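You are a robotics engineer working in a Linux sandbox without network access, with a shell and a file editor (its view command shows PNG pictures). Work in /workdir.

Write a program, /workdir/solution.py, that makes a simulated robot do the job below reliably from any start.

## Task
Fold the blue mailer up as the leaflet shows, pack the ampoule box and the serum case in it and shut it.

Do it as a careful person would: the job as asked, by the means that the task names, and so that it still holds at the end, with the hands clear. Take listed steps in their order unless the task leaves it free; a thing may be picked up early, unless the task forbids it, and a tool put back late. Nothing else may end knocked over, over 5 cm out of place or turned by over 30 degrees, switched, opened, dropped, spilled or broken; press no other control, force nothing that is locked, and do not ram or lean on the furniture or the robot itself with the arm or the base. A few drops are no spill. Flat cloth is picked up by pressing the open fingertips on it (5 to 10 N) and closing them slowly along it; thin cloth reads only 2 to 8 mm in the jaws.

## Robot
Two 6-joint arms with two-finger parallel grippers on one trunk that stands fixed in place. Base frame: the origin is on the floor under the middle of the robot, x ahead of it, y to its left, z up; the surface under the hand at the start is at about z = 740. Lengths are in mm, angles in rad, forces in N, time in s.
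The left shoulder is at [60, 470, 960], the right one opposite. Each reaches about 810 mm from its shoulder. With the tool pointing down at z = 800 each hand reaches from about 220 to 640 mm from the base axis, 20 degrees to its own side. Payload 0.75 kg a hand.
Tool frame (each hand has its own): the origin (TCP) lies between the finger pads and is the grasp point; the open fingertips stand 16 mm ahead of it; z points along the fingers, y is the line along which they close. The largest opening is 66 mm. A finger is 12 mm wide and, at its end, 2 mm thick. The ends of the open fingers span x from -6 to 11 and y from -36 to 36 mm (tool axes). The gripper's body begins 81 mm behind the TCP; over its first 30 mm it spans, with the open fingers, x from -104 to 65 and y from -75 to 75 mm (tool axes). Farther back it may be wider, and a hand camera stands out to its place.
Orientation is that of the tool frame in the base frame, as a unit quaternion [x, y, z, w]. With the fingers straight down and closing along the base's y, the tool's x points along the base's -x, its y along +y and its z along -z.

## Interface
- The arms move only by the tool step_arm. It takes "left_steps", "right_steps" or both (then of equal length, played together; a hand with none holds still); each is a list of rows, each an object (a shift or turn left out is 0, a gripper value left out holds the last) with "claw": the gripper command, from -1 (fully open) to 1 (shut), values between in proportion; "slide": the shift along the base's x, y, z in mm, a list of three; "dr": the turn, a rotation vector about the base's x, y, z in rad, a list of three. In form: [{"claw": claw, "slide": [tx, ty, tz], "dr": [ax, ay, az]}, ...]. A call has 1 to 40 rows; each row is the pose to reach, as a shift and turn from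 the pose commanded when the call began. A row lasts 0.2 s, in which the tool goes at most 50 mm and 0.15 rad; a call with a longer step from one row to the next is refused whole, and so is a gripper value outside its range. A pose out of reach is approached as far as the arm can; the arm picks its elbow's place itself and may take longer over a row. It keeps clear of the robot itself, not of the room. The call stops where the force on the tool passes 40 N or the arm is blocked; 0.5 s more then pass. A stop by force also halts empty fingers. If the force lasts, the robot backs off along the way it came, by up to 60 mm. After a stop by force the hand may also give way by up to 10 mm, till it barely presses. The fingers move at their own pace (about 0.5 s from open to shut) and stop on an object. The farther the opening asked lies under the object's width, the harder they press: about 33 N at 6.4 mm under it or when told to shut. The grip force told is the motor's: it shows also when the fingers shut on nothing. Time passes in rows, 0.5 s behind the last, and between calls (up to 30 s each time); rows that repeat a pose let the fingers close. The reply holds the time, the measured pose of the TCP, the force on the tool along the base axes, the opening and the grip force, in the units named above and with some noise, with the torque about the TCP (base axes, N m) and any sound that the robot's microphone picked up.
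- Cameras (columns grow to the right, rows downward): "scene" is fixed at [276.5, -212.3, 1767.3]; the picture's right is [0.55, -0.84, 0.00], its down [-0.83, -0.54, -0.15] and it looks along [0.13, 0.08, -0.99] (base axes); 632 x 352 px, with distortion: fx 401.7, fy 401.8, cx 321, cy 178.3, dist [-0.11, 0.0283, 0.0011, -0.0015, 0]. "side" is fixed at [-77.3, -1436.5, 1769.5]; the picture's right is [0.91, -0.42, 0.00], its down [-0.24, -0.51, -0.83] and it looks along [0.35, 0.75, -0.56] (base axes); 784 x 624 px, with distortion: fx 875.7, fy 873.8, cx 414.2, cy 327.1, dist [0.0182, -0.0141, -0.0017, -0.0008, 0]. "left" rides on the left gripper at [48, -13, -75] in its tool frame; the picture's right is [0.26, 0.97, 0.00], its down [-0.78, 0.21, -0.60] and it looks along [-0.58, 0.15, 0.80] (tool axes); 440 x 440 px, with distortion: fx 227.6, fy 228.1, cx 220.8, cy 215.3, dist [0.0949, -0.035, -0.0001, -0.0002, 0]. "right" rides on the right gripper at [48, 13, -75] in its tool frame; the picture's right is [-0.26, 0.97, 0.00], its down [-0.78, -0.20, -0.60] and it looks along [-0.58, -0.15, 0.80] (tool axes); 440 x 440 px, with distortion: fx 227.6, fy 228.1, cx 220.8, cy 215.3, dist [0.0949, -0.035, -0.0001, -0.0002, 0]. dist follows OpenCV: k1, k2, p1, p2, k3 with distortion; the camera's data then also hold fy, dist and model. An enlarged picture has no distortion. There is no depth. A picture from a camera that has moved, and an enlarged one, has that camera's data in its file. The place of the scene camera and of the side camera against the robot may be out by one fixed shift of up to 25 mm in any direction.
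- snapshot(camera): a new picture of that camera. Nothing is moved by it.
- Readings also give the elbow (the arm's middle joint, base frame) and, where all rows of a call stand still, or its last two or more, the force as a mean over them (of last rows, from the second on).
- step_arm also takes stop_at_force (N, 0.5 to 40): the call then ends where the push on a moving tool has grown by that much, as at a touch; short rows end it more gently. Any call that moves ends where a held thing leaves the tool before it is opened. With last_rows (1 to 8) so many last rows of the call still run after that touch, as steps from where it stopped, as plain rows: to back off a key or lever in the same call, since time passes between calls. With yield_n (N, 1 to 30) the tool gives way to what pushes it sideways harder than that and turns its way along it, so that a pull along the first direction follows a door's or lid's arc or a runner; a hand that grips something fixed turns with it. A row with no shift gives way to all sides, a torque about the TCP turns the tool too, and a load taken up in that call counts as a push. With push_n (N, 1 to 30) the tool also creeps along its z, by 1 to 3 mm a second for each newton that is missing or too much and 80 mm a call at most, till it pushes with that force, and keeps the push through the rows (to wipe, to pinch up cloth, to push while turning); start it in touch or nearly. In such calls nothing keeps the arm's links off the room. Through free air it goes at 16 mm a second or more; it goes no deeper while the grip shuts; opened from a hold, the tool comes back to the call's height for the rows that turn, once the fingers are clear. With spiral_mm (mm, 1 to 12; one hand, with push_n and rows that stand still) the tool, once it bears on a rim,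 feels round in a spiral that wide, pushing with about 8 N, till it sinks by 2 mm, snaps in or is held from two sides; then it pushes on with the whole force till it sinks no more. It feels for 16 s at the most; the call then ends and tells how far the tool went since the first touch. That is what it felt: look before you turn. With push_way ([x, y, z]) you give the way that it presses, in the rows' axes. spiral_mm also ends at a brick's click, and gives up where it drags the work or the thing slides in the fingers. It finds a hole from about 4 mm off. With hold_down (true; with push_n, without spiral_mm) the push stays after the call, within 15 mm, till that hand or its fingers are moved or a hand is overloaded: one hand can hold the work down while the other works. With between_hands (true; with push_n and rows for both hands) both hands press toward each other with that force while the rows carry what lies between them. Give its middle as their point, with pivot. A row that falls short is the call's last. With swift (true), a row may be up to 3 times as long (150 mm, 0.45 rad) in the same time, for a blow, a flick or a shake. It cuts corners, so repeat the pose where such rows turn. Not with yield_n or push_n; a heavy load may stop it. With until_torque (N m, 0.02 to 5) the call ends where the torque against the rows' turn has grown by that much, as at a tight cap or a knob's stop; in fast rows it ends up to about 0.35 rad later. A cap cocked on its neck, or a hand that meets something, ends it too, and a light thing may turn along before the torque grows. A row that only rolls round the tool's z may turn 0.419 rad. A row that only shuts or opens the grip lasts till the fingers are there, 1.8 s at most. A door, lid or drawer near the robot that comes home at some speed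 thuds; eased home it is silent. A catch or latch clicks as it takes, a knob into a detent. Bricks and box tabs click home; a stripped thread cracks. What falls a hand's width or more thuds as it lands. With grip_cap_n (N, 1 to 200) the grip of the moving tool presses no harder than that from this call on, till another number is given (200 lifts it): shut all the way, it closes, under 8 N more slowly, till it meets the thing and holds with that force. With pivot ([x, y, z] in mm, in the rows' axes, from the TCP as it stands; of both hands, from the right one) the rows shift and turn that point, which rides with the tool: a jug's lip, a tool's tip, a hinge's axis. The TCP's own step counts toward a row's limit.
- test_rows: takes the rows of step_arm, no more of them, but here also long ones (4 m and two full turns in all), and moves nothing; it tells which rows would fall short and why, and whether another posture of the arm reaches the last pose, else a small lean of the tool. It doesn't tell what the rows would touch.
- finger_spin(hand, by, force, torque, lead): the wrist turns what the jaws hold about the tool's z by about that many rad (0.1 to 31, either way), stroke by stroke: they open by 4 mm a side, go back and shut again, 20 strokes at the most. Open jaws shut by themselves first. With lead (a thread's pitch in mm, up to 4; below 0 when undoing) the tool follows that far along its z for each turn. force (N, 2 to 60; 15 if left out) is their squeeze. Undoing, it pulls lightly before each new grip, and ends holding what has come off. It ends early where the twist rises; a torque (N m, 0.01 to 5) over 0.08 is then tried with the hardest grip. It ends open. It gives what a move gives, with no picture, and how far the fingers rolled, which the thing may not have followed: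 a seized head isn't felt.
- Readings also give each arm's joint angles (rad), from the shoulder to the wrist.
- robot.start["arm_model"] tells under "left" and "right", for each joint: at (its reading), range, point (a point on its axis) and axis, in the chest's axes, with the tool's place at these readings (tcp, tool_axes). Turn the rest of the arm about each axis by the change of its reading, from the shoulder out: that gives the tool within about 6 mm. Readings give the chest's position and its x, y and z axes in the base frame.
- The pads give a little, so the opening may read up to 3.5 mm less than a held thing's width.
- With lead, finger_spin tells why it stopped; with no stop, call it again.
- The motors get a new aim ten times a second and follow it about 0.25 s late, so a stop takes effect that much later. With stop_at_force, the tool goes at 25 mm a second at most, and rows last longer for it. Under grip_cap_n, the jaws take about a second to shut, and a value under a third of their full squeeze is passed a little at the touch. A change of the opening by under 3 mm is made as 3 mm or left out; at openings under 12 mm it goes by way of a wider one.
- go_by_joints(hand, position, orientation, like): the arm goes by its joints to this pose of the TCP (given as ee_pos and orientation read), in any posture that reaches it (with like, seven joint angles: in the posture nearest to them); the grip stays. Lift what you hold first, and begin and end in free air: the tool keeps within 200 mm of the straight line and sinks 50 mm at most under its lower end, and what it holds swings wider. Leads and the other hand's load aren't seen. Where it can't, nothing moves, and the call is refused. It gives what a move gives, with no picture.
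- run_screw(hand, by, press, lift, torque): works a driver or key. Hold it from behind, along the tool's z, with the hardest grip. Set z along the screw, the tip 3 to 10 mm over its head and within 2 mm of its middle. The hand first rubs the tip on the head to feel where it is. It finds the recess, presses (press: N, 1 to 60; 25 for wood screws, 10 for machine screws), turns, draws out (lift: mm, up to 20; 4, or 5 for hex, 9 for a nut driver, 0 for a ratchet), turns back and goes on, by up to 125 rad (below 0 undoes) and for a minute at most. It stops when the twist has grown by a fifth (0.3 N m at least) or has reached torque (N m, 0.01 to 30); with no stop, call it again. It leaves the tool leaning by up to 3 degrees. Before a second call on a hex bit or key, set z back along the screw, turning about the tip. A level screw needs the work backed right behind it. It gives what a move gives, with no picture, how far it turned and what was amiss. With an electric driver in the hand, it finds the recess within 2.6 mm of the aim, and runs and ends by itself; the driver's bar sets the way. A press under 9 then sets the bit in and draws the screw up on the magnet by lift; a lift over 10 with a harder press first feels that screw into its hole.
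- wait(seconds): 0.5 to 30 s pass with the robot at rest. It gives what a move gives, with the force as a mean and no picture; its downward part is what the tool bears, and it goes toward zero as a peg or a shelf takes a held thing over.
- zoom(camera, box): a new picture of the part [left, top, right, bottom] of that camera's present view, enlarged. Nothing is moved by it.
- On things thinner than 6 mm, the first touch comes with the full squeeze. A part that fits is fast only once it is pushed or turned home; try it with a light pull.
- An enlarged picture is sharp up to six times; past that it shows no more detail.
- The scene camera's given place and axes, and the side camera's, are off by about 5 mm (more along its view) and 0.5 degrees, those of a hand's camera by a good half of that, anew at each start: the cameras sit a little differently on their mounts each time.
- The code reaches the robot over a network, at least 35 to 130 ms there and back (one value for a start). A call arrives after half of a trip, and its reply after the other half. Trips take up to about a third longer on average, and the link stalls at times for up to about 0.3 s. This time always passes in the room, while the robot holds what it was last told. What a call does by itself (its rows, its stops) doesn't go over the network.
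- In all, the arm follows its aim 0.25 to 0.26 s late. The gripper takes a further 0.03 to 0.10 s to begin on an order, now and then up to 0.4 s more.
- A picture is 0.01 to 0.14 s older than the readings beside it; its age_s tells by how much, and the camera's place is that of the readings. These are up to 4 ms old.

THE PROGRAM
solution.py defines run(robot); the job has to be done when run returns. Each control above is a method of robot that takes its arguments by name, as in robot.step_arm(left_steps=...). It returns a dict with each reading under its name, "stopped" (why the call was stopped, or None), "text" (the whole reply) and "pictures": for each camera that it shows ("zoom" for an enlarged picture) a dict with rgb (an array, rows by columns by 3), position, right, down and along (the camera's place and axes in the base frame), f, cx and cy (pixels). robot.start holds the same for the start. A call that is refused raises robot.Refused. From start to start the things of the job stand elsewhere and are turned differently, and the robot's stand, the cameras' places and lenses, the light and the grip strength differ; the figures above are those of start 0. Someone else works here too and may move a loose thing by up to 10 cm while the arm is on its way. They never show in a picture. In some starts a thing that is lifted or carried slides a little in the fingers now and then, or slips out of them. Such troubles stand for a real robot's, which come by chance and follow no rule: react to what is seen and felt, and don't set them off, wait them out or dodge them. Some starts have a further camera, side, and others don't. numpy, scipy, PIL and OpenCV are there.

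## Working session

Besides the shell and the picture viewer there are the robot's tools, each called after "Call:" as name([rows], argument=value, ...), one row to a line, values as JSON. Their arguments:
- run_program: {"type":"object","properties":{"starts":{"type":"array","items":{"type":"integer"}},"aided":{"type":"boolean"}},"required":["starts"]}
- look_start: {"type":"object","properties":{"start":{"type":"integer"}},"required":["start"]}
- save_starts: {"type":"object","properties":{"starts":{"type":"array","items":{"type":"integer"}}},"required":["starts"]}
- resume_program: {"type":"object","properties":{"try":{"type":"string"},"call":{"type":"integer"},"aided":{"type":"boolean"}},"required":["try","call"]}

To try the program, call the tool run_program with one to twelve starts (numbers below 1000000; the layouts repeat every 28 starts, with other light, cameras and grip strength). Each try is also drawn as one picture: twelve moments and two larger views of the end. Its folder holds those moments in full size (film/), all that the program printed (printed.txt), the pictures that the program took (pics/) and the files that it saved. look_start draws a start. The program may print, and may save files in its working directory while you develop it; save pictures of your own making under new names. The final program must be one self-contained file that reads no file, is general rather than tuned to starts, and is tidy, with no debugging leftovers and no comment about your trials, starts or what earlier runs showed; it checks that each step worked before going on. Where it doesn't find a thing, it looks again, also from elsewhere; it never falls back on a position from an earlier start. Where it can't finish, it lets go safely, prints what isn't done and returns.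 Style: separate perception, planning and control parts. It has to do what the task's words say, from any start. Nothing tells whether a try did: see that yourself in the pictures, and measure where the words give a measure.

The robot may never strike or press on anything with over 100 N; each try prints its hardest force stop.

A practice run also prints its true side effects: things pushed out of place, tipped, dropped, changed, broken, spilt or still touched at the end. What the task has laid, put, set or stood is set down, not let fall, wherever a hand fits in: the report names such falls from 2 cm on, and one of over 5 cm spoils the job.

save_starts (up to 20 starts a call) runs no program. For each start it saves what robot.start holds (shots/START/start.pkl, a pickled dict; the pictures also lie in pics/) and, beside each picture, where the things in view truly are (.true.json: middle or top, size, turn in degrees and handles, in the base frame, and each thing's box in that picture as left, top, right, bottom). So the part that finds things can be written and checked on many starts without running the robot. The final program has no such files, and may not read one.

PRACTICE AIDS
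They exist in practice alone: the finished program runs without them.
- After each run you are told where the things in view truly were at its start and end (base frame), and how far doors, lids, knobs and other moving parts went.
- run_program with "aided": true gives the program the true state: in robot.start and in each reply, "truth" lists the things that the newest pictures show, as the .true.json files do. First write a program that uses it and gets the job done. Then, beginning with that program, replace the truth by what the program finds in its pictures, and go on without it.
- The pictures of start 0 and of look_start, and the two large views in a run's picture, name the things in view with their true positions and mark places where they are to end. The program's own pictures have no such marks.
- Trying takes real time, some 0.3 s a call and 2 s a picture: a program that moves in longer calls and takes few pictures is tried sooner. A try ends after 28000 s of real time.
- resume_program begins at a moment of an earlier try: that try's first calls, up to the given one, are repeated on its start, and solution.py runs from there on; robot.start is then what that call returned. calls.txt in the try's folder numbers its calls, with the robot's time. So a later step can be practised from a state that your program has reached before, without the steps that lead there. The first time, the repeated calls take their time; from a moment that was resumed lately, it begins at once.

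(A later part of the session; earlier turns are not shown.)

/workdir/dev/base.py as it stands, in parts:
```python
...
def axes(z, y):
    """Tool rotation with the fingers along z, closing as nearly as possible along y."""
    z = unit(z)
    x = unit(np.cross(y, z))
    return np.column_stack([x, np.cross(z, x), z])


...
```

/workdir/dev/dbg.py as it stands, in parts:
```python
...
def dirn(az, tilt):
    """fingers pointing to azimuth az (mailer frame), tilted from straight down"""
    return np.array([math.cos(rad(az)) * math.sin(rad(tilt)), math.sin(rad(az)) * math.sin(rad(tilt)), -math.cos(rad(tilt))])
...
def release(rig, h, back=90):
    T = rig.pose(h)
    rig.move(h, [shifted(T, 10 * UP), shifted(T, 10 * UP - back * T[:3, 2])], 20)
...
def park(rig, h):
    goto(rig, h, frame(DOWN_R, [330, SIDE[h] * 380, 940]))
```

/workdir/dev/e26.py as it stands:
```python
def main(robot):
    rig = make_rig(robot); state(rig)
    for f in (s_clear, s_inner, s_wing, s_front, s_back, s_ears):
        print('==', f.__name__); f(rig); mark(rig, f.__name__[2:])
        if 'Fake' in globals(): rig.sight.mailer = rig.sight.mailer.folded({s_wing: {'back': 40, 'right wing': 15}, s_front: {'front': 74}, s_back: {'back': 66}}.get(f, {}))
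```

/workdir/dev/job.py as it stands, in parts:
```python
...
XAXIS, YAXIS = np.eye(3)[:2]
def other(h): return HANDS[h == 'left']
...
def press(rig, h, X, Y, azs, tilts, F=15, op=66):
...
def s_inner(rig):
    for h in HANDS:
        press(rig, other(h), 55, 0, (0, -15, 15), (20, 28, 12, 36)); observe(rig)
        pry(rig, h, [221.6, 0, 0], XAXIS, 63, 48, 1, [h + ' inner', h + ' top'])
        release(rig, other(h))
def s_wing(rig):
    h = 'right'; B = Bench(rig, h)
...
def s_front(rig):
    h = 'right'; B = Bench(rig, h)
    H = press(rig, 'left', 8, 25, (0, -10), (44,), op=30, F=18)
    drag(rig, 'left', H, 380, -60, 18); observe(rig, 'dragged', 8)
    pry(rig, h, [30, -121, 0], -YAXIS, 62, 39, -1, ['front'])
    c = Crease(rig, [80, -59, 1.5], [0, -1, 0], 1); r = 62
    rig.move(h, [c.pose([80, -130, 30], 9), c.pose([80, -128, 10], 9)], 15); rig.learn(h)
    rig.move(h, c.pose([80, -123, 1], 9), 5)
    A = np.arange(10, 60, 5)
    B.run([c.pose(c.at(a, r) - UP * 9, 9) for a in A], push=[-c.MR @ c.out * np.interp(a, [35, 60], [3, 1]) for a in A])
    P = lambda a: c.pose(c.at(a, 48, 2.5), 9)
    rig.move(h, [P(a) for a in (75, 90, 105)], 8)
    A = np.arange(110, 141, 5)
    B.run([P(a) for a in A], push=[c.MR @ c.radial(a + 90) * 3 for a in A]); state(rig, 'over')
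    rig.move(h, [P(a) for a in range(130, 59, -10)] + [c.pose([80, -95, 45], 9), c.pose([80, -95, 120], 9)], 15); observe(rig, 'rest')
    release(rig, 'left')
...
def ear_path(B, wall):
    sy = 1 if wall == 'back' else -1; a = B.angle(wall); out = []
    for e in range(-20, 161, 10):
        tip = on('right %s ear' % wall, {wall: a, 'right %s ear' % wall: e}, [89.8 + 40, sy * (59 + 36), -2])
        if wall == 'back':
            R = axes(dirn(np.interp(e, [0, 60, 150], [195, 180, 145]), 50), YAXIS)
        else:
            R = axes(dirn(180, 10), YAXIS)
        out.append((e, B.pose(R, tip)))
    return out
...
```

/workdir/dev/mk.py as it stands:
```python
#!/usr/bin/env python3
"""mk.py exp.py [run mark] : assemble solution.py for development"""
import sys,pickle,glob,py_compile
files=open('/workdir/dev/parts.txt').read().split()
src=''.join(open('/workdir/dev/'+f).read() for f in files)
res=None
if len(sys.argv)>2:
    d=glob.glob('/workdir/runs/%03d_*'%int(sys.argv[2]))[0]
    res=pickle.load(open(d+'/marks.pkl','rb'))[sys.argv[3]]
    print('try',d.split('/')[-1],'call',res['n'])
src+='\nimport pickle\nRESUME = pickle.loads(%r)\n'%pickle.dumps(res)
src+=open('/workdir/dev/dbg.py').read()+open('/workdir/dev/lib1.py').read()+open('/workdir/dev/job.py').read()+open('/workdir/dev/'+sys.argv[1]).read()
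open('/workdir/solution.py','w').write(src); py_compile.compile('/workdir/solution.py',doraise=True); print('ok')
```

View /workdir/tmp/leaf.png

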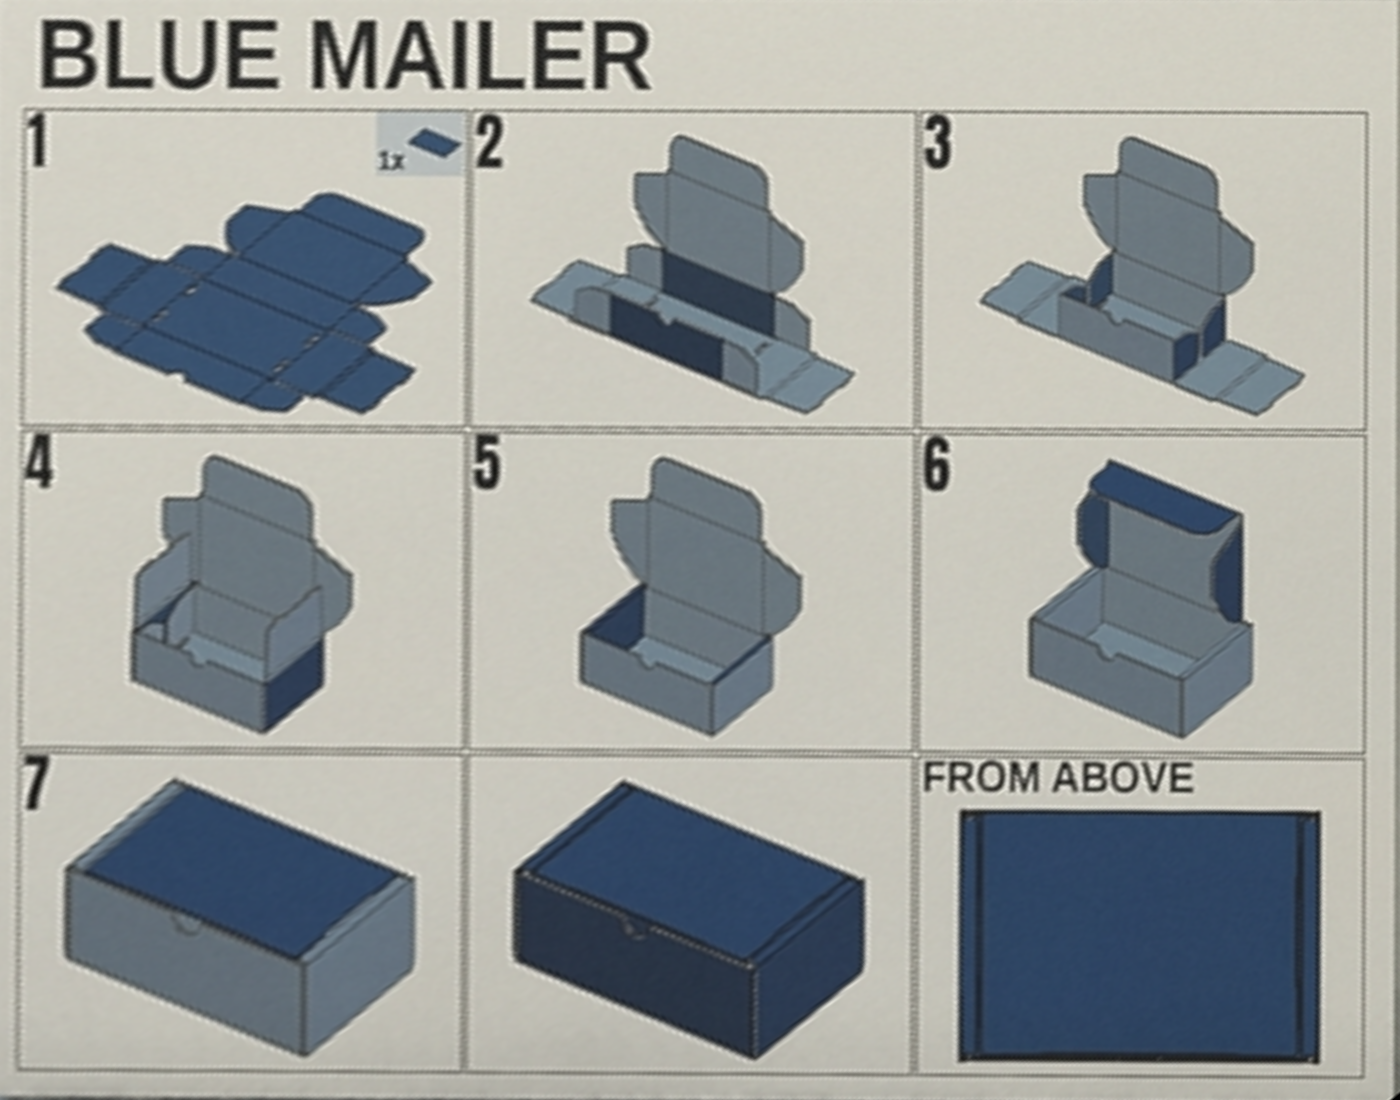

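View /workdir/start0/pics/000_side.png

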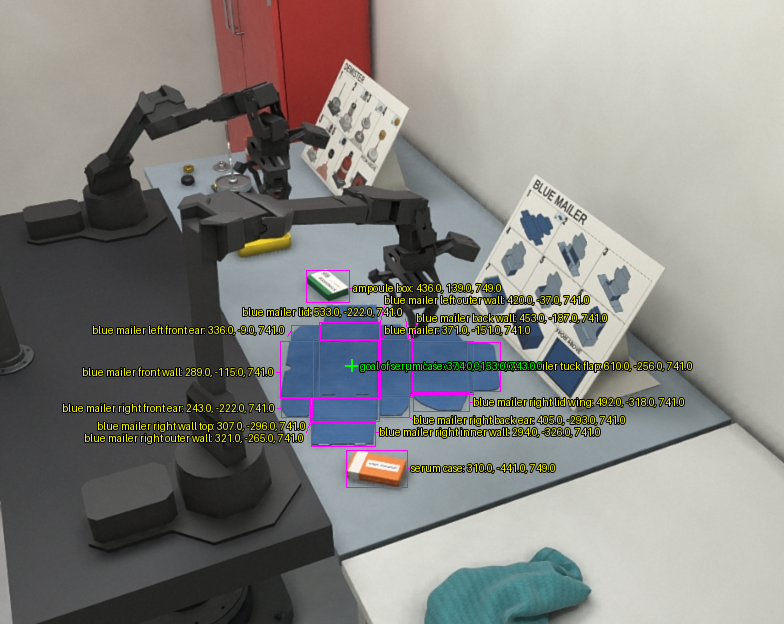

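```bash
cd /workdir/dev; cat see.py e16.py e17.py last.sh off.py; ls ../runs | tail -5
```

```text
class Camera:
    def __init__(self, pic):
        self.rgb = pic['rgb']
        self.T = frame(Rot.from_matrix(np.column_stack([pic['right'], pic['down'], pic['along']])).as_matrix(), pic['position'])
        self.K = np.array([[pic['f'], 0, pic['cx']], [0, pic.get('fy', pic['f']), pic['cy']], [0, 0, 1.0]])
        self.dist = np.array(pic.get('dist', np.zeros(5)), float)

    def project(self, pts, T=None):
        return self.pixels(apply(inv(self.T if T is None else T), np.atleast_2d(pts)))

    def pixels(self, c):
        z = np.maximum(c[:, 2], 1e-3)
        x, y = c[:, 0] / z, c[:, 1] / z
        k1, k2, p1, p2, k3 = self.dist
        r2 = np.minimum(x * x + y * y, 2.2)
        g = 1 + r2 * (k1 + r2 * (k2 + r2 * k3))
        u = x * g + 2 * p1 * x * y + p2 * (r2 + 2 * x * x)
        v = y * g + p1 * (r2 + 2 * y * y) + 2 * p2 * x * y
        return np.column_stack([self.K[0, 0] * u + self.K[0, 2], self.K[1, 1] * v + self.K[1, 2]])

    def on_plane(self, px, z, T=None):
        T = self.T if T is None else T
        n = cv2.undistortPoints(np.asarray(px, float).reshape(-1, 1, 2), self.K, self.dist).reshape(-1, 2)
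        d = np.column_stack([n, np.ones(len(n))]) @ T[:3, :3].T
        return T[:3, 3] + d * ((z - T[2, 3]) / np.minimum(d[:, 2], -1e-3))[:, None]


def sample(image, px):
    px = np.asarray(px, np.float32)
    return cv2.remap(image, px[..., 0], px[..., 1], cv2.INTER_LINEAR, borderMode=cv2.BORDER_CONSTANT, borderValue=np.nan)


def blueness(rgb):
    return np.log((rgb[..., 2] + 8) / (rgb[..., 0] + 8))


def table_colour(cam):
    """The bare table's colour in a picture that shows the flat blank on it."""
    px = np.mgrid[2:cam.rgb.shape[1]:3, 2:cam.rgb.shape[0]:3].reshape(2, -1).T
    at, rgb = cam.on_plane(px, TABLE_Z), cam.rgb[px[:, 1], px[:, 0]].astype(float)
    rgb = rgb[(np.abs(at[:, 0] - 420) < 200) & (np.abs(at[:, 1] + 100) < 420)]
    rgb = rgb[rgb.max(1) > 0.5 * np.percentile(rgb.max(1), 90)]
    return np.median(rgb[blueness(rgb) < np.percentile(blueness(rgb), 97) - 0.3], axis=0)


class View:
    """A picture, balanced so that the table is grey, and prepared for finding the borders of blue faces."""

    def __init__(self, name, cam, grey, joints=None):
        self.name, self.cam, self.joints = name, cam, joints
        self.rgb = cv2.GaussianBlur(cam.rgb.astype(np.float32), (0, 0), 0.7) * (160 / grey).astype(np.float32)
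        self.blue = blueness(self.rgb)
        dark = ((self.rgb.max(2) < 85) & (self.blue < 0.27)).astype(np.uint8)
        self.robot = cv2.dilate(cv2.morphologyEx(dark, cv2.MORPH_OPEN, np.ones((7, 7))), np.ones((5, 5))).astype(np.float32)

    def borders(self, mailer, T, only=None):
        """Visible border points of the model seen from T: panel numbers, flat points, pixels, normals out of the blue."""
        cam, pick = self.cam, slice(None) if only is None else np.isin(EDGE_PANEL, [NAMES.index(n) for n in only])
        frames = inv(T) @ np.array(list(mailer.frames().values()))
        panel, flat = EDGE_PANEL[pick], EDGE_POINT[pick]
        at = np.einsum('nij,nj->ni', frames[panel, :3, :3], flat) + frames[panel, :3, 3]
        along = np.einsum('nij,nj->ni', frames[panel, :3, :3], EDGE_TANGENT[pick])
        px = cam.pixels(at)
        size = np.array(cam.rgb.shape[1::-1])
        keep = (at[:, 2] > 20) & (np.hypot(at[:, 0], at[:, 1]) < 1.4 * at[:, 2]) & (px > 3).all(1) & (px < size - 4).all(1)
        panel, flat, at, along, px = panel[keep], flat[keep], at[keep], along[keep], px[keep]
        across = np.cross(at, along)
        across /= np.linalg.norm(across, axis=1, keepdims=True)
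        normal = cam.pixels(at + along * 0.2) - px
        normal = normal[:, ::-1] * [1, -1] / (np.linalg.norm(normal, axis=1, keepdims=True) + 1e-9)
        normal *= np.sign(((cam.pixels(at + across * 0.2) - px) * normal).sum(1))[:, None]
        pixel = np.maximum(at[:, 2] / cam.K[0, 0], 0.3)[:, None]
        kind, depth = mailer.cast(T[:3, 3], np.vstack([at + across * pixel * k for k in (-2.0, -0.7, 0.7, 2.0)]) @ T[:3, :3].T)
        blue, depth = kind.reshape(4, -1) == BLUE, depth.reshape(4, -1)
        near = np.minimum(depth[1], depth[2]) > 1 - 6 / np.linalg.norm(at, axis=1)
        keep = (blue[0] == blue[1]) & (blue[2] == blue[3]) & (blue[1] != blue[2]) & near
        normal *= np.where(blue[1], 1, -1)[:, None]
        return panel[keep], flat[keep], px[keep], normal[keep]

    def match(self, px, normal, reach):
        """How far along each normal the blue ends, whether such an end is seen, and whether the point is in plain view."""
        if not len(px):
            return np.zeros(0), np.zeros(0, bool), np.zeros(0, bool)
        s = np.arange(-reach - 3, reach + 3.1, 0.5)
        at = px[:, None] + normal[:, None] * s[None, :, None]
        blue, robot = sample(self.blue, at), sample(self.robot, at)
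        fall = np.nan_to_num(blue[:, :-6] - blue[:, 6:])
        fall[(blue[:, :-6] < 0.3) | (blue[:, 6:] > 0.38) | ~(robot[:, 6:] < 0.5)] = 0
        i = np.clip(np.argmax(fall * (1 - 0.4 * (s[3:-3] / (reach + 1)) ** 2), axis=1), 3, fall.shape[1] - 4)
        rows = np.arange(len(px))[:, None]
        window = i[:, None] + 3 + np.arange(-5, 6)
        step = np.maximum(np.nan_to_num(blue[rows, window[:, :-1]] - blue[rows, window[:, 1:]]), 0) ** 2
        where = (step * (s[window[:, :-1]] + 0.25)).sum(1) / (step.sum(1) + 1e-9)
        return where, fall[rows[:, 0], i] > 0.18, robot[:, len(s) // 2] < 0.5


def fit_borders(views, state, spread, reaches):
    """Parameters x with state(x) = (mailer, camera poses) that lay the model's borders on the pictures' borders.

    Returns x, its covariance, and for each view and panel the counts of border points in plain view and of those that fit."""
    def relative(x):
        mailer, poses = state(x)
        return np.array([inv(T) for T in poses])[:, None] @ np.array(list(mailer.frames().values()))

    x, spread = np.zeros(len(spread)), np.asarray(spread, float)
    for reach in reaches:
        (mailer, poses), frames = state(x), relative(x)
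        slopes = np.array([(relative(x + d * 1e-3) - frames) / 1e-3 for d in np.diag(spread)])
        counts, r, J = np.zeros((len(views), len(NAMES), 2)), [], []
        for k, (view, T) in enumerate(zip(views, poses)):
            panel, flat, px, normal = view.borders(mailer, T)
            where, seen, plain = view.match(px, normal, reach)
            np.add.at(counts[k], panel, np.column_stack([plain, seen & (np.abs(where) < 1.8)]))
            panel, flat = panel[seen], np.column_stack([flat[seen], np.ones(seen.sum())])
            at = np.einsum('nij,nj->ni', frames[k, panel, :3], flat)
            lever = np.column_stack([((view.cam.pixels(at + d * 0.01) - px[seen]) * normal[seen]).sum(1) / 0.01 for d in np.eye(3)])
            r.append(-where[seen])
            J.append(np.einsum('ni,pnij,nj->np', lever, slopes[:, k, panel, :3], flat))
        r, J, z, dz = np.concatenate(r), np.vstack(J), x / spread, np.zeros(len(x))
        for soft in np.geomspace(reach / 2, max(0.7, reach / 8), 5):
            w = 0.5 / (1 + ((r + J @ dz) / soft) ** 2) ** 2 / max(1.0, soft) ** 2
            H = J.T @ (J * w[:, None]) + np.eye(len(x))
            dz = -np.linalg.solve(H, J.T @ (w * r) + z)
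        x = (z + dz) * spread
    return x, np.linalg.inv(H) * np.outer(spread, spread), counts


class Sight:
    """What is known from the pictures: the mailer, and the errors of the arms' joints and of the cameras' mounts."""
    OFFSET = [0.02, 0.01, 0.01, 0.05, 0.05, 0.05]
    MOUNT = {'left': [2, 2, 4, 0.005, 0.005, 0.005], 'right': [2, 2, 4, 0.005, 0.005, 0.005], 'scene': [15, 15, 18, 0.01, 0.01, 0.01]}
    JITTER = np.array([0.5, 0.5, 0.5, 0.002, 0.002, 0.002])

    def __init__(self):
        self.mailer = None
        self.offset = {h: np.zeros(6) for h in HANDS}
        self.mount = {name: np.zeros(6) for name in self.MOUNT}

    def eye(self, view, offset=None, mount=None):
        """Where the camera truly stood."""
        T = view.cam.T @ nudge((mount or self.mount)[view.name])
        if view.name not in HANDS:
            return T
        arm = ARMS[view.name]
        return arm.forward(view.joints + (offset or self.offset)[view.name]) @ inv(arm.forward(view.joints)) @ T

    def calibrate(self, views, reaches):
        def split(x):
            offset = {h: self.offset[h] + x[3 + 6 * i:9 + 6 * i] for i, h in enumerate(HANDS)}
            mount = {n: self.mount[n] + x[15 + 6 * i:21 + 6 * i] for i, n in enumerate(self.MOUNT)}
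            return self.mailer.moved(x), offset, mount

        def state(x):
            mailer, offset, mount = split(x)
            return mailer, [self.eye(v, offset, mount) for v in views]

        spread = np.concatenate([[15, 15, 0.03], self.OFFSET, self.OFFSET, *self.MOUNT.values()])
        x, _, counts = fit_borders(views, state, spread, reaches)
        self.mailer, self.offset, self.mount = split(x)
        return counts.sum(1)

    def refine(self, views, mailer, slack, loose, reaches):
        """Fits the mailer's place (slack in mm) and its creases (loose: how many degrees each may be off)."""
        eyes, n = [self.eye(v) for v in views], 3 + len(loose)

        def state(x):
            folded = mailer.moved(x).folded({name: mailer.angles[name] + d for name, d in zip(loose, x[3:])})
            return folded, [T @ nudge(x[n + 6 * k:]) for k, T in enumerate(eyes)]

        spread = np.concatenate([[slack, slack, slack / 120], list(loose.values()), np.tile(self.JITTER, len(views))])
        x, cov, counts = fit_borders(views, state, spread, reaches)
        return state(x)[0], dict(zip(['x', 'y', 'yaw', *loose], np.sqrt(np.diag(cov)))), dict(zip(NAMES, counts.sum(0)))

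    def score(self, views, mailer, only=None, reach=3):
        """Border points that are seen where the model has them, less those that are missed."""
        total = 0.0
        for view in views:
            _, _, px, normal = view.borders(mailer, self.eye(view), only)
            where, seen, plain = view.match(px, normal, reach)
            total += (seen * (1.6 - (where / (reach + 1)) ** 2) - 0.6 * (plain | seen)).sum()
        return total
def main(robot):
    rig = make_rig(robot); S = rig.sight
    h = 'right'; track(rig, truth=False)
    pin(rig, 'left', -65, 0, 0, 45)
    c = Crease(rig, [161, 0, 1.5], [1, 0, 0], 1); r = 60.5
    P = caplift(rig, h, c, r, 6, top=40)
    rig.move(h, P(40, r + 25), 8, claw=-1); state(rig, 'rest')
    mark(rig, 'lifted')
    c = Crease(rig, [93.2, 0, 1.5], [1, 0, 0], 1)
    a1, b = rig.th.get('right outer wall', 0), rig.th['right inner wall'] + rig.th['right wall top']
    e = chain(c, a1, b, 60.5); d = c.radial(245)
    rig.move(h, c.pose([e[0] + 10, 0, 12], 25), 15); rig.learn(h)
    rig.move(h, [c.pose([e[0] + 4, 0, 1.5], 25), c.pose([e[0] - 6, 0, 1.5], 25)], 5); see(rig, 'under', (150, 0, 30), cam='scene')
    for keys in ([(0, b), (10, 22), (20, 32), (35, 50)], [(35, 50), (50, 65), (70, 75), (88, 90)], [(88, 90), (90, 105), (90, 120)]):
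        rig.move(h, [c.pose(chain(c, a, b, 60.5) + d * 12 if a + b < 115 else chain(c, a, b, 48), 25) for a, b in dense(keys)], 15); rep(rig, h, 'A', -33); see(rig, str(keys[-1]), (100, 0, 60))
    rig.move(h, [c.pose(chain(c, 80, 70, 48, 25), 25), c.pose(chain(c, 45, 55, 48, 40), 25)]); see(rig, 'rest', (100, 0, 60))
    mark(rig, 'prefold')
def main(robot):
    rig = make_rig(robot); S = rig.sight
    h = 'right'
    c = Crease(rig, [93.2, 0, 1.5], [1, 0, 0], 1)
    B = lambda a, b, t, op=66, n=2.5: c.pose(chain(c, a, b, 45, n), t, -op)
    rig.move(h, [shifted(B(52, 59, 20, n=25), UP * 30), B(52, 59, 20, n=15)], 15, grip_cap_n=200); rig.learn(h)
    rig.move(h, [B(*k) for k in dense([(52, 59, 20), (60, 65, 20), (75, 80, 15), (90, 100, 10), (90, 120, 5), (90, 140, 0)])], 15); rep(rig, h, 'B', 33); see(rig, 'B', (90, 0, 40), 120)
    rig.play({h: rig.rows(h, [B(90, 140, 0, o) for o in (60, 52, 45, 40)], claw=[claw(o) for o in (60, 52, 45, 40)])}); see(rig, '40', (90, 0, 40), 120)
    for o, z in ((32, 27), (24, 24), (17, 22), (12, 21), (8, 20), (3, 20)):
        rig.play({h: rig.rows(h, [c.pose([95.5, 0, z], 0, o)] * 3, claw=claw(o))}); rep(rig, h, 'sq', -o / 2); print('   grip', rig.now['right_finger_force']); see(rig, str(o), (90, 0, 40), 120)
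    rig.move(h, c.pose([95.5, 0, 20], 0, 8), claw=claw(40), hold=3); see(rig, 'open', (90, 0, 40), 120)
    rig.move(h, c.pose([95.5, 0, 130], 0, 8)); see(rig, 'open', (90, 0, 40), 120)
    release(rig, 'left'); track(rig)
    pin(rig, 'left', 0, 22, -5, 45, F=20)
    c = Crease(rig, [35, -59, 1.5], [0, -1, 0], 1); r = 62
    P = caplift(rig, h, c, r, 11, top=37)
    rig.move(h, P(37, r + 25), 8, claw=-1); state(rig, 'rest')
    mark(rig, 'front')
#!/bin/bash
cd /workdir; d=$(ls -d runs/* | tail -1); echo $d; cat $d/log.txt; if [ -f $d/sheet.png ]; then cp $d/sheet.png tmp/a.png; else python3 -c "
import cv2,numpy as np; cv2.imwrite('tmp/a.png',np.zeros((8,8,3),np.uint8))"; fi; true
import sys,pickle,glob,os,time
for f in open('/workdir/dev/parts.txt').read().split(): exec(open('/workdir/dev/'+f).read())
np.set_printoptions(precision=1, suppress=True, linewidth=200)
def mkcam(d):
    c=Camera.__new__(Camera); c.rgb,c.T,c.K,c.dist=d['rgb'],d['T'].copy(),d['K'],d['dist']; return c
def load(p): return pickle.load(open(p,'rb'))
def rectify(c,M,x0,x1,y0,y1,s,z=3,T=None):
    X,Y=np.meshgrid(np.arange(x0,x1,1/s),np.arange(y1,y0,-1/s))
    px=c.project(apply(M,np.column_stack([X.ravel(),Y.ravel(),np.full(X.size,z)])),T).astype(np.float32)
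    return cv2.remap(c.rgb,px[:,0].reshape(X.shape),px[:,1].reshape(X.shape),cv2.INTER_CUBIC)
def save(n,im): cv2.imwrite('/workdir/tmp/'+n+'.png',np.ascontiguousarray(im[:,:,::-1]))
def overlay(view,mailer,T,scale=1):
    im=cv2.resize(view.cam.rgb,None,fx=scale,fy=scale,interpolation=cv2.INTER_CUBIC)
    names,flat,px,nrm=view.borders(mailer,T)
    w,ok,plain=view.match(px,nrm,3)
    for p,o,d,pl in zip(px,ok,w,plain):
        if pl or o: cv2.circle(im,tuple(np.round((p+.5)*scale-.5).astype(int)),1,(255,255,0) if o and abs(d)<1.8 else (255,0,0),-1)
    return im
def grid(ims,n):
    H=max(i.shape[0] for i in ims); W=max(i.shape[1] for i in ims)
    ims=[np.pad(i,((0,H-i.shape[0]),(0,W-i.shape[1]),(0,0))) for i in ims]
    ims=ims+[0*ims[0]]*(-len(ims)%n); return np.vstack([np.hstack(ims[i:i+n]) for i in range(0,len(ims),n)])
034_start1
035_start1
036_start1
037_start1
038_start1
```

```bash
cd /workdir/dev; python3 - <<'E'
s=open('job.py').read()
s=s.replace("""        release(rig, other(h))
def s_wing""","""        release(rig, other(h)); park(rig, other(h))
def s_wing""")
s=s.replace("H = press(rig, 'left', 8, 25, (0, -10), (44,), op=30, F=18)","H = press(rig, 'left', 25, 25, (0, -10), (44,), op=30, F=18)")
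s=s.replace("""R = axes(dirn(np.interp(e, [0, 60, 150], [195, 180, 145]), 50), YAXIS)""","""R = axes(dirn(np.interp(e, [0, 60, 150], [195, 180, 160]), np.interp(e, [0, 60, 150], [42, 42, 36])), YAXIS)""")
open('job.py','w').write(s)
E
python3 mk.py e26.py 18 placed; python3 dry.py | grep -v ' q ' | awk '!s[$0]++'
```

```text
try 018_start1 call 57
ok
== s_clear
   grip 46.0
== s_inner
   press right 55 0 az 0 tilt 20 
   !! ['right'] line [959, 925, 590] ['hands 34.11']
   press left 55 0 az 0 tilt 20 
== s_wing
   press left 45 190 az -30 tilt 36 
   press left 60 -35 az -25 tilt 20 
   !! ['left'] line [969, 925, 590] ['stand 13.25']
   !! ['left'] line [969, 926, 911] ['stand 11.81']
   !! ['left'] line [972, 753, 590] ['stand 13.21']
== s_front
   press left 25 25 az 0 tilt 44 
   !! ['right'] line [977, 935, 590] ['stand 11.34']
   !! ['right'] line [977, 936, 911] ['stand 11.78']
   !! ['right'] line [977, 937, 911] ['stand 12.78']
   !! ['right'] line [977, 938, 911] ['stand 13.82']
   !! ['right'] line [977, 940, 590] ['stand 7.52']
   !! ['right'] line [977, 938, 911] ['hands 26.12', 'stand 13.87']
   !! ['right'] line [977, 940, 590] ['hands 27.79']
   !! ['right'] line [977, 935, 590] ['hands 33.74', 'stand 11.34']
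   !! ['right'] line [1022, 979, 590] ['stand 10.34']
   !! ['right'] line [1022, 980, 590] ['stand 11.11']
   !! ['right'] line [1022, 984, 590] ['hands 30.25']
   !! ['right'] line [1022, 986, 911] ['hands 29.34']
   !! ['right'] line [1022, 987, 590] ['hands 29.38']
== s_back
   press left 182 -10 az 0 tilt 32 
== s_ears
      right back ear -20 -:RBE 1 body:RW 4 2.5
      right back ear 10 +:RBE 1 -:RBE 0 body:RW 4 2.4
      right back ear 40 +:RBE 2 -:RBE 0 2.0
      right back ear 70 +:RBE 3 -:RBE 2 1.7
      right back ear 100 +:RBE 4 -:RBE 5 body:RW 4 1.4
      right back ear 130 +:RBE 4 body:RW 1 1.1
      right back ear 160 +:RBE 4 body:RW 0 1.0
      right front ear -20 +:RFE 0 1.3
      right front ear 10 +:RFE 0 -:RFE 0 1.4
      right front ear 40 +:RFE 0 -:RFE 0 1.6
      right front ear 70 +:RFE 0 -:RFE 0 1.7
      right front ear 100 +:RFE 0 -:RFE 0 1.8
      right front ear 130 +:RFE 2 -:RFE 0 1.8
      right front ear 160 -:RFE 0 1.7
   press right 150 0 az 0 tilt 20 
      left back ear -20 +:LBE 1 body:LW 0 2.1
      left back ear 10 +:LBE 0 -:LBE 1 body:LW 10 2.2
      left back ear 40 +:LBE 0 -:LBE 2 1.8
      left back ear 70 +:LBE 2 -:LBE 3 1.5
      left back ear 100 +:LBE 5 -:LBE 4 1.2
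      left back ear 130 -:LBE 4 body:LW 12 1.0
      left back ear 160 -:LBE 4 body:LW 0 1.0
      left front ear -20 -:LFE 0 1.8
      left front ear 10 +:LFE 0 -:LFE 0 1.8
      left front ear 40 +:LFE 0 -:LFE 0 2.0
      left front ear 70 +:LFE 0 -:LFE 0 2.1
      left front ear 100 +:LFE 0 -:LFE 0 2.2
      left front ear 130 +:LFE 0 -:LFE 2 2.3
      left front ear 160 +:LFE 0 2.3
```

```bash
cd /workdir/dev; sed -i 's/\[195, 180, 160\]), np.interp(e, \[0, 60, 150\], \[42, 42, 36\])/[190, 180, 170]), np.interp(e, [0, 60, 150], [48, 50, 52])/' job.py; python3 mk.py e26.py 18 placed; python3 dry.py | grep -v ' q ' | awk '!s[$0]++' | sed -n '/s_ears/,$p' | grep -v front
```

```text
try 018_start1 call 57
ok
== s_ears
      right back ear -20 -:RBE 1 body:table 12 2.5
      right back ear 10 +:RBE 1 -:RBE 0 2.4
      right back ear 40 +:RBE 2 -:RBE 0 2.2
      right back ear 70 +:RBE 4 -:RBE 3 2.0
      right back ear 100  1.9
      right back ear 130 body:RW 2 1.7
      right back ear 160 +:RBE 3 body:RW 0 body:RI 12 1.7
   !! ['right'] line [1022, 1015, 590] ['body z 11.61']
   !! ['right'] line [1022, 1016, 590] ['body z 11.61']
   press right 150 0 az 0 tilt 20 
      left back ear -20 +:LBE 1 body:LW 12 body:table 12 2.2
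      left back ear 10 +:LBE 0 -:LBE 1 2.1
      left back ear 40 +:LBE 0 -:LBE 2 1.9
      left back ear 70 +:LBE 3 -:LBE 4 1.7
      left back ear 100  1.5
      left back ear 130 body:LW 6 1.4
      left back ear 160 -:LBE 3 body:LW 0 1.3
   !! ['left'] line [1022, 1015, 590] ['body z 11.61']
   !! ['left'] line [1022, 1016, 590] ['body z 11.61']
```

```bash
cd /workdir/dev; sed -i 's/\[190, 180, 170\]), np.interp(e, \[0, 60, 150\], \[48, 50, 52\])/[190, 178, 155]), np.interp(e, [0, 60, 150], [47, 50, 58])/' job.py; python3 mk.py e26.py 18 placed; python3 dry.py | grep -v ' q ' | awk '!s[$0]++' | sed -n '/s_ears/,$p' | grep -v front
```

```text
try 018_start1 call 57
ok
== s_ears
      right back ear -20 -:RBE 1 2.5
      right back ear 10 +:RBE 1 -:RBE 0 2.4
      right back ear 40 +:RBE 2 -:RBE 0 2.1
      right back ear 70 +:RBE 4 -:RBE 3 1.9
      right back ear 100  1.8
      right back ear 130 body:RI 7 body:table 11 1.7
      right back ear 160 body:RW 6 body:RI 0 body:table -0 1.7
   !! ['right'] line [1022, 1015, 590] ['body z 14.12']
   !! ['right'] line [1022, 1016, 590] ['body z -0.07']
   !! ['right'] line [1022, 1017, 590] ['body z -0.07']
   press right 150 0 az 0 tilt 20 
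      left back ear -20 +:LBE 1 body:LW 10 2.2
      left back ear 10 +:LBE 0 -:LBE 1 2.1
      left back ear 40 +:LBE 0 -:LBE 2 1.8
      left back ear 70 +:LBE 3 -:LBE 4 1.6
      left back ear 100  1.3
      left back ear 130 body:LI 7 body:table 11 1.2
      left back ear 160 body:LI 0 body:table -0 1.1
   !! ['left'] line [1022, 1015, 590] ['body z 14.12']
   !! ['left'] line [1022, 1016, 590] ['body z -0.07']
   !! ['left'] line [1022, 1017, 590] ['body z -0.07']
```

```bash
cd /workdir/dev; sed -i 's/\[190, 178, 155\]), np.interp(e, \[0, 60, 150\], \[47, 50, 58\])/[190, 178, 152]), np.interp(e, [0, 60, 150], [47, 50, 50])/; s/range(-20, 161, 10)/range(-20, 156, 10)/' job.py; python3 mk.py e26.py 18 placed; python3 dry.py | grep -v ' q ' | awk '!s[$0]++' | sed -n '/s_ears/,$p' | grep -v front
```

```text
try 018_start1 call 57
ok
== s_ears
      right back ear -20 -:RBE 1 2.5
      right back ear 10 +:RBE 1 -:RBE 0 2.4
      right back ear 40 +:RBE 2 -:RBE 0 2.1
      right back ear 70 +:RBE 4 -:RBE 3 1.9
      right back ear 100  1.6
      right back ear 130  1.3
   !! ['right'] line [1022, 1015, 590] ['body z 14.12']
   !! ['right'] line [1022, 1016, 590] ['body z 14.12']
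   press right 150 0 az 0 tilt 20 
      left back ear -20 +:LBE 1 body:LW 10 2.2
      left back ear 10 +:LBE 0 -:LBE 1 2.1
      left back ear 40 +:LBE 0 -:LBE 2 1.8
      left back ear 70 +:LBE 3 -:LBE 4 1.5
      left back ear 100  1.2
      left back ear 130  0.8
   !! ['left'] line [1022, 1015, 590] ['body z 14.12']
   !! ['left'] line [1022, 1016, 590] ['body z 14.12', 'q4 0.24']
   !! ['left'] line [1022, 1017, 590] ['q4 0.24']
```

Call:
resume_program(try="018_start1", call=57, aided=true)

```text
start 1: the program ran to its end; ended at 461 s after 285 calls; force stops 1, the hardest at 40 N; side effects: none; picture: runs/039_start1/film.png
truly, at the start (base frame, mm): blue mailer middle [380.0, -159.0, 741.0], turned -94.0 degrees; ampoule box middle [359.0, 198.0, 749.0], turned 43.0 degrees; blue mailer inside top [384.0, -160.0, 743.0], turned -94.0 degrees; serum case middle [412.0, -496.0, 749.0], turned 93.0 degrees; blue mailer left inner wall middle [392.0, 31.0, 741.0], turned to 0.0 degrees (shut 90.0, open 0.0); blue mailer left wall top middle [390.0, -2.0, 741.0], turned to 0.0 degrees (shut 90.0, open 0.0); blue mailer left outer wall middle [388.0, -36.0, 741.0], turned to -0.0 degrees (shut 90.0, open 0.0); blue mailer left front ear middle [299.0, -38.0, 741.0], turned to -0.0 degrees (shut 90.0, open 0.0); blue mailer right inner wall middle [367.0, -350.0, 741.0], turned to 0.0 degrees (shut 90.0, open 0.0); blue mailer right wall top middle [369.0, -317.0, 741.0], turned to 0.0 degrees (shut 90.0, open 0.0); blue mailer left back ear middle [475.0, -49.0, 741.0], turned to 0.0 degrees (shut 90.0, open 0.0); blue mailer right outer wall middle [372.0, -283.0, 741.0], turned to -0.0 degrees (shut 90.0, open 0.0); blue mailer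 right back ear middle [460.0, -281.0, 741.0], turned to 0.0 degrees (shut 90.0, open 0.0); blue mailer right front ear middle [284.0, -269.0, 741.0], turned to -0.0 degrees (shut 90.0, open 0.0); blue mailer front wall middle [291.0, -154.0, 741.0], turned to 0.0 degrees (shut 90.0, open 0.0); blue mailer back wall middle [469.0, -165.0, 741.0], turned to -0.0 degrees (shut 90.0, open 0.0)
truly, at the end (base frame, mm): blue mailer middle [408.0, -100.0, 741.0], turned -95.0 degrees; ampoule box middle [555.0, 247.0, 749.0], turned 45.0 degrees; blue mailer inside top [412.0, -100.0, 743.0], turned -95.0 degrees; serum case middle [412.0, -496.0, 749.0], turned 93.0 degrees; blue mailer right lid wing middle [514.0, -214.0, 847.0], turned to 11.4 degrees (shut 90.0, open 0.0); blue mailer right back ear middle [451.0, -201.0, 779.0], turned to 72.9 degrees (shut 90.0, open 0.0); blue mailer left front ear middle [354.0, 21.0, 770.0], turned to 10.7 degrees (shut 90.0, open 0.0); blue mailer right front ear middle [354.0, -191.0, 778.0], turned to 76.7 degrees (shut 90.0, open 0.0); blue mailer right inner wall middle [391.0, -289.0, 749.0], turned to 5.4 degrees (shut 90.0, open 0.0); blue mailer right wall top middle [394.0, -257.0, 742.0], turned to 7.0 degrees (shut 90.0, open 0.0); blue mailer right outer wall middle [397.0, -223.0, 742.0], turned to 0.1 degrees (shut 90.0, open 0.0); blue mailer left inner wall middle [426.0, 90.0, 749.0], turned to 5.1 degrees (shut 90.0, open 0.0); blue mailer left wall top middle [423.0, 58.0, 742.0], turned to 7.5 degrees (shut 90.0, open 0.0); blue mailer left outer wall middle [420.0, 24.0, 742.0], turned to 0.0 degrees (shut 90.0, open 0.0); blue mailer lid middle [527.0, -110.0, 844.0], turned to -0.5 degrees (shut 90.0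, open 0.0); blue mailer left back ear middle [479.0, 6.0, 774.0], turned to 33.8 degrees (shut 90.0, open 0.0)
truly, parts that move: blue mailer left inner wall turns from 90 (shut) to 0 (open) degrees: 0 at the start, 0 to 17.3 on the way, 5.1 at the end; blue mailer left wall top turns from 90 (shut) to 0 (open) degrees: 0 at the start, -0.2 to 24.8 on the way, 7.5 at the end; blue mailer left outer wall turns from 90 (shut) to 0 (open) degrees: -0 at the start, -2.7 to 11.1 on the way, 0 at the end; blue mailer left front ear turns from 90 (shut) to 0 (open) degrees: -0 at the start, -3.1 to 10.8 on the way, 10.7 at the end; blue mailer right inner wall turns from 90 (shut) to 0 (open) degrees: 0 at the start, 0 to 19.6 on the way, 5.4 at the end; blue mailer right wall top turns from 90 (shut) to 0 (open) degrees: 0 at the start, 0 to 24.3 on the way, 7 at the end; blue mailer left back ear turns from 90 (shut) to 0 (open) degrees: 0 at the start, -1.4 to 68.2 on the way, 33.8 at the end; blue mailer right outer wall turns from 90 (shut) to 0 (open) degrees: -0 at the start, -0.2 to 11 on the way, 0.1 at the end
```

```bash
cd /workdir; dev/last.sh | cut -c1-200
```

```text
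runs/039_start1
[] t=114 ([367.0, -84.0, 742.0], -90.0, 0) 
== s_clear
   grip 50.5
[] t=130 ([367.0, -84.0, 742.0], -90.0, 0) 
   track [365.9 -81.5] yaw -90.3 [747. 721.] {}
  hold l tip [-132.9  -10.3    3.5] aim [-143.4  -16.   -11.6] F [ 8.7  6.  18.9] q 0.01 0.86 -0.11 op 0.0  
  hold r tip [133.1  -9.5   4.4] aim [140.4 -16.3  -5.3] F [-7.   5.5 17.5] q 0.05 0.57 -0.39 op 0.0  
  slid l tip [-137.3   -4.6    3.6] aim [-143.3  -15.2   -9.7] F [8.9 8.3 4.9] q 0.00 0.77 -0.04 op 0.0  
  slid r tip [138.1  -6.1   4.4] aim [140.7 -15.5  -4.2] F [-5.1  8.5  3.3] q 0.04 0.52 -0.28 op 0.0  
[slid] t=152 ([332.0, -74.0, 742.0], -91.0, 0) 
   track [329.6 -71.5] yaw -90.9 [562. 546.] {}
MARK clear 91
== s_inner
   press right 55 0 az 0 tilt 20 
[] t=160 ([332.0, -74.0, 741.0], -91.0, 0) 
   track [330.9 -71.5] yaw -90.9 [564. 546.] {}
[lift op 55.5 -> 45.5] t=181 ([332.0, -74.0, 741.0], -91.0, 0) LIW=17 LOW=11 LWT=25
[   rest] t=183 ([332.0, -74.0, 741.0], -91.0, 0) LIW=4 LWT=8
   press left 55 0 az 0 tilt 20 
[] t=197 ([331.0, -75.0, 741.0], -91.0, 0) LIW=4 LWT=8
   track [330. -73.] yaw -91.0 [699. 649.] {}
[lift op 52.0 -> 44.2] t=219 ([331.0, -74.0, 741.0], -91.0, 0) LIW=4 LWT=8 RIW=20 ROW=11 RWT=24
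[   rest] t=221 ([331.0, -74.0, 741.0], -91.0, 0) LIW=4 LWT=8 RIW=5 RWT=7
MARK inner 152
== s_wing
   press left 45 190 az -30 tilt 36 
[] t=238 ([331.0, -73.0, 742.0], -91.0, 0) RIW=5 RWT=7
   track [329.1 -72.1] yaw -91.3 [562. 540.] {}
[lift op 53.5 -> 46.2] t=257 ([330.0, -72.0, 742.0], -91.0, 0) LWT=8 RIW=5 RLW=35 RWT=7
[   rest] t=259 ([330.0, -72.0, 742.0], -91.0, 0) LWT=8 RIW=5 RLW=12 RWT=7
   press left 60 -35 az -25 tilt 20 
[] t=289 ([328.0, -69.0, 741.0], -91.0, 0) LIW=4 LWT=8 RLW=18
   track [326.6 -68.6] yaw -90.7 [639. 589.] {}
[sweep 1] t=302 ([328.0, -69.0, 741.0], -91.0, 0) BW=36 LIW=4 LWT=8 RIW=5 RLW=14
   track [327. -67.] yaw -90.5 [723. 667.] {}
MARK wing 204
== s_front
   press left 25 25 az 0 tilt 44 
[dragged] t=322 ([384.0, -61.0, 741.0], -90.0, 0) BW=32 LIW=4 LWT=8
   track [381.9 -60.4] yaw -89.8 [734. 695.] {}
[lift op 50.5 -> 44.8] t=342 ([384.0, -61.0, 741.0], -90.0, 0) BW=32 FW=39 LIW=4 LWT=8
[   rest] t=344 ([384.0, -61.0, 741.0], -90.0, 0) BW=32 FW=14 LIW=4 LWT=8
[over] t=356 ([383.0, -61.0, 741.0], -89.0, 0) BW=32 FW=135 LWT=8 RIW=5 RWT=7
[rest] t=360 ([383.0, -61.0, 741.0], -89.0, 0) BW=32 FW=69 LIW=4 LWT=8
   track [382.4 -60.3] yaw -89.5 [590. 553.] {}
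MARK front 251
== s_back
   press left 182 -10 az 0 tilt 32 +:LI 2 -:LI 2
[] t=370 ([383.0, -60.0, 742.0], -90.0, 0) FW=69 LOW=-2 LWT=1 RIW=5 RWT=7
   track [381.5 -60.9] yaw -89.6 [628. 599.] {}
[sweep 2] t=383 ([382.0, -60.0, 742.0], -90.0, 0) LBE=-1 L=8 RLW=22 RWT=7
[rest] t=389 ([382.0, -60.0, 742.0], -90.0, 0) BW=65 FW=69 LBE=-1 RBE=-1 RIW=5 RLW=14 RWT=7
   track [382.8 -58.9] yaw -89.8 [532. 402.] {}
MARK back 275
== s_ears
      right back ear -20 -:RBE 1 2.5
      right back ear 10 +:RBE 0 -:RBE 0 2.4
      right back ear 40 +:RBE 2 -:RBE 0 2.2
      right back ear 70 +:RBE 4 -:RBE 2 1.9
      right back ear 100  1.6
      right back ear 130 body:RW 8 1.3
[right back ear] t=399 ([382.0, -60.0, 742.0], -90.0, 0) BW=53 LBE=-1 RBE=140 RLW=14 RWT=7
[rest] t=402 ([382.0, -60.0, 742.0], -90.0, 0) LBE=-1 RBE=73 RIW=5 RLW=14 RWT=7
   track [382.9 -59.4] yaw -89.8 [543. 525.] {}
      right front ear -20 +:RFE 0 1.3
      right front ear 10 +:RFE 0 -:RFE 0 1.4
      right front ear 40 +:RFE 0 -:RFE 0 1.6
      right front ear 70 +:RFE 0 -:RFE 0 1.7
      right front ear 100 +:RFE 1 -:RFE 0 1.8
      right front ear 130 +:RFE 2 -:RFE 0 1.8
[right front ear] t=412 ([382.0, -60.0, 742.0], -90.0, 0) BW=53 FW=62 LBE=-1 RBE=73 RFE=147 RIW=5 RWT=7
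[rest] t=415 ([382.0, -60.0, 742.0], -90.0, 0) FW=62 LBE=-1 RBE=73 RFE=77 RIW=5 RLW=14 RWT=7
   track [383.4 -58.9] yaw -89.6 [404. 400.] {}
   press right 150 0 az 0 tilt 20 
[] t=428 ([381.0, -59.0, 742.0], -90.0, 0) FW=62 LBE=-1 LIW=3 LWT=5 RBE=73 RFE=77 RIW=5 RLW=14 RWT=7
   track [383.3 -57.3] yaw -89.5 [469. 458.] {}
      left back ear -20 +:LBE 0 body:table 7 2.1
      left back ear 10 +:LBE 0 -:LBE 0 2.1
      left back ear 40 +:LBE 0 -:LBE 2 1.9
      left back ear 70 +:LBE 1 -:LBE 3 1.6
      left back ear 100  1.2
      left back ear 130  0.8
[left back ear] t=441 ([391.0, -63.0, 755.0], -93.0, 8) BW=66 LBE=68 LIW=8 LOW=-3 LWT=11 RBE=73 RFE=77 RIW=5 ROW=8 RWT=7
[rest] t=444 ([378.0, -59.0, 742.0], -88.0, 0) LBE=34 LIW=5 LWT=8 RBE=73 RFE=77 RIW=5 RLW=11 RWT=8
   track [380.2 -59.1] yaw -88.0 [469. 393.] {}
      left front ear -20 -:LFE 0 1.7
      left front ear 10 +:LFE 0 -:LFE 1 1.8
      left front ear 40 +:LFE 0 -:LFE 0 1.9
      left front ear 70 +:LFE 0 -:LFE 0 2.1
      left front ear 100 +:LFE 0 -:LFE 1 2.2
      left front ear 130 +:LFE 0 -:LFE 3 2.3
[left front ear] t=454 ([404.0, -70.0, 741.0], -96.0, 0) FW=92 LBE=34 LFE=11 LIW=5 LWT=8 RBE=73 RFE=77 RIW=5 RLW=11 RWT=7
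[rest] t=457 ([408.0, -100.0, 741.0], -95.0, 0) BW=60 FW=69 LFE=11 LIW=5 LWT=8 RBE=73 RFE=77 RIW=5 RLW=11 RWT=7
   track [387.6 -57.1] yaw -86.0 [429.  29.] {}
MARK ears 342
```

View /workdir/tmp/a.png

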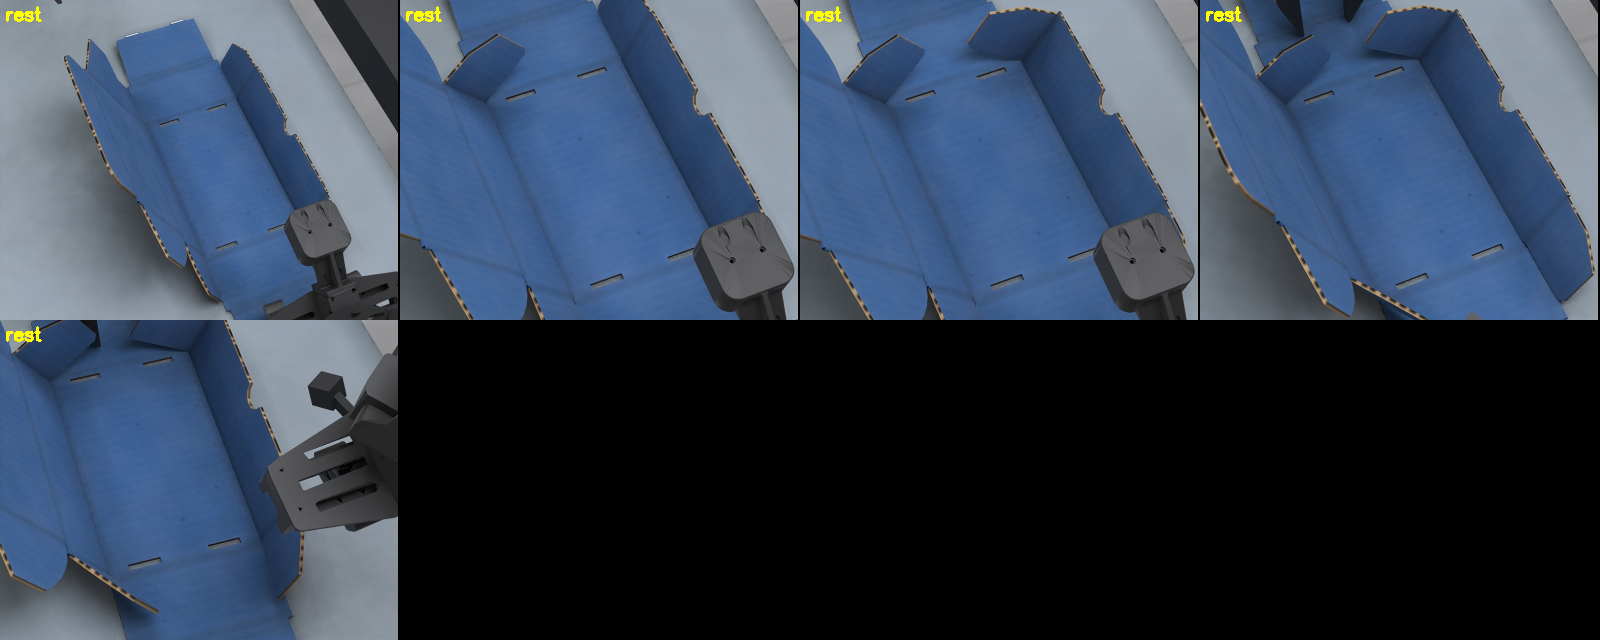

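```bash
cd /workdir; grep -n -i -E "stop|force" runs/039_start1/calls.txt | head; tail -45 runs/039_start1/calls.txt | cut -c1-160 | head -40
```

```text
298 415.4 s snapshot
299 415.5 s snapshot
300 415.6 s snapshot
301 415.7 s snapshot
302 415.8 s zoom
303 416.0 s zoom
304 418.1 s step_arm
305 424.9 s step_arm
306 426.9 s step_arm
307 428.5 s step_arm
308 428.6 s snapshot
309 428.7 s snapshot
310 428.8 s snapshot
311 428.9 s snapshot
312 429.0 s zoom
313 435.1 s step_arm
314 436.6 s step_arm
315 440.8 s step_arm
316 440.9 s snapshot
317 441.0 s snapshot
318 441.1 s snapshot
319 441.2 s snapshot
320 444.2 s step_arm
321 444.3 s snapshot
322 444.4 s snapshot
323 444.5 s snapshot
324 444.6 s snapshot
325 444.7 s zoom
326 444.9 s zoom
327 448.4 s step_arm
328 449.9 s step_arm
329 453.6 s step_arm
330 453.7 s snapshot
331 453.8 s snapshot
332 453.9 s snapshot
333 454.0 s snapshot
334 457.2 s step_arm
335 457.3 s snapshot
336 457.4 s snapshot
337 457.5 s snapshot
```

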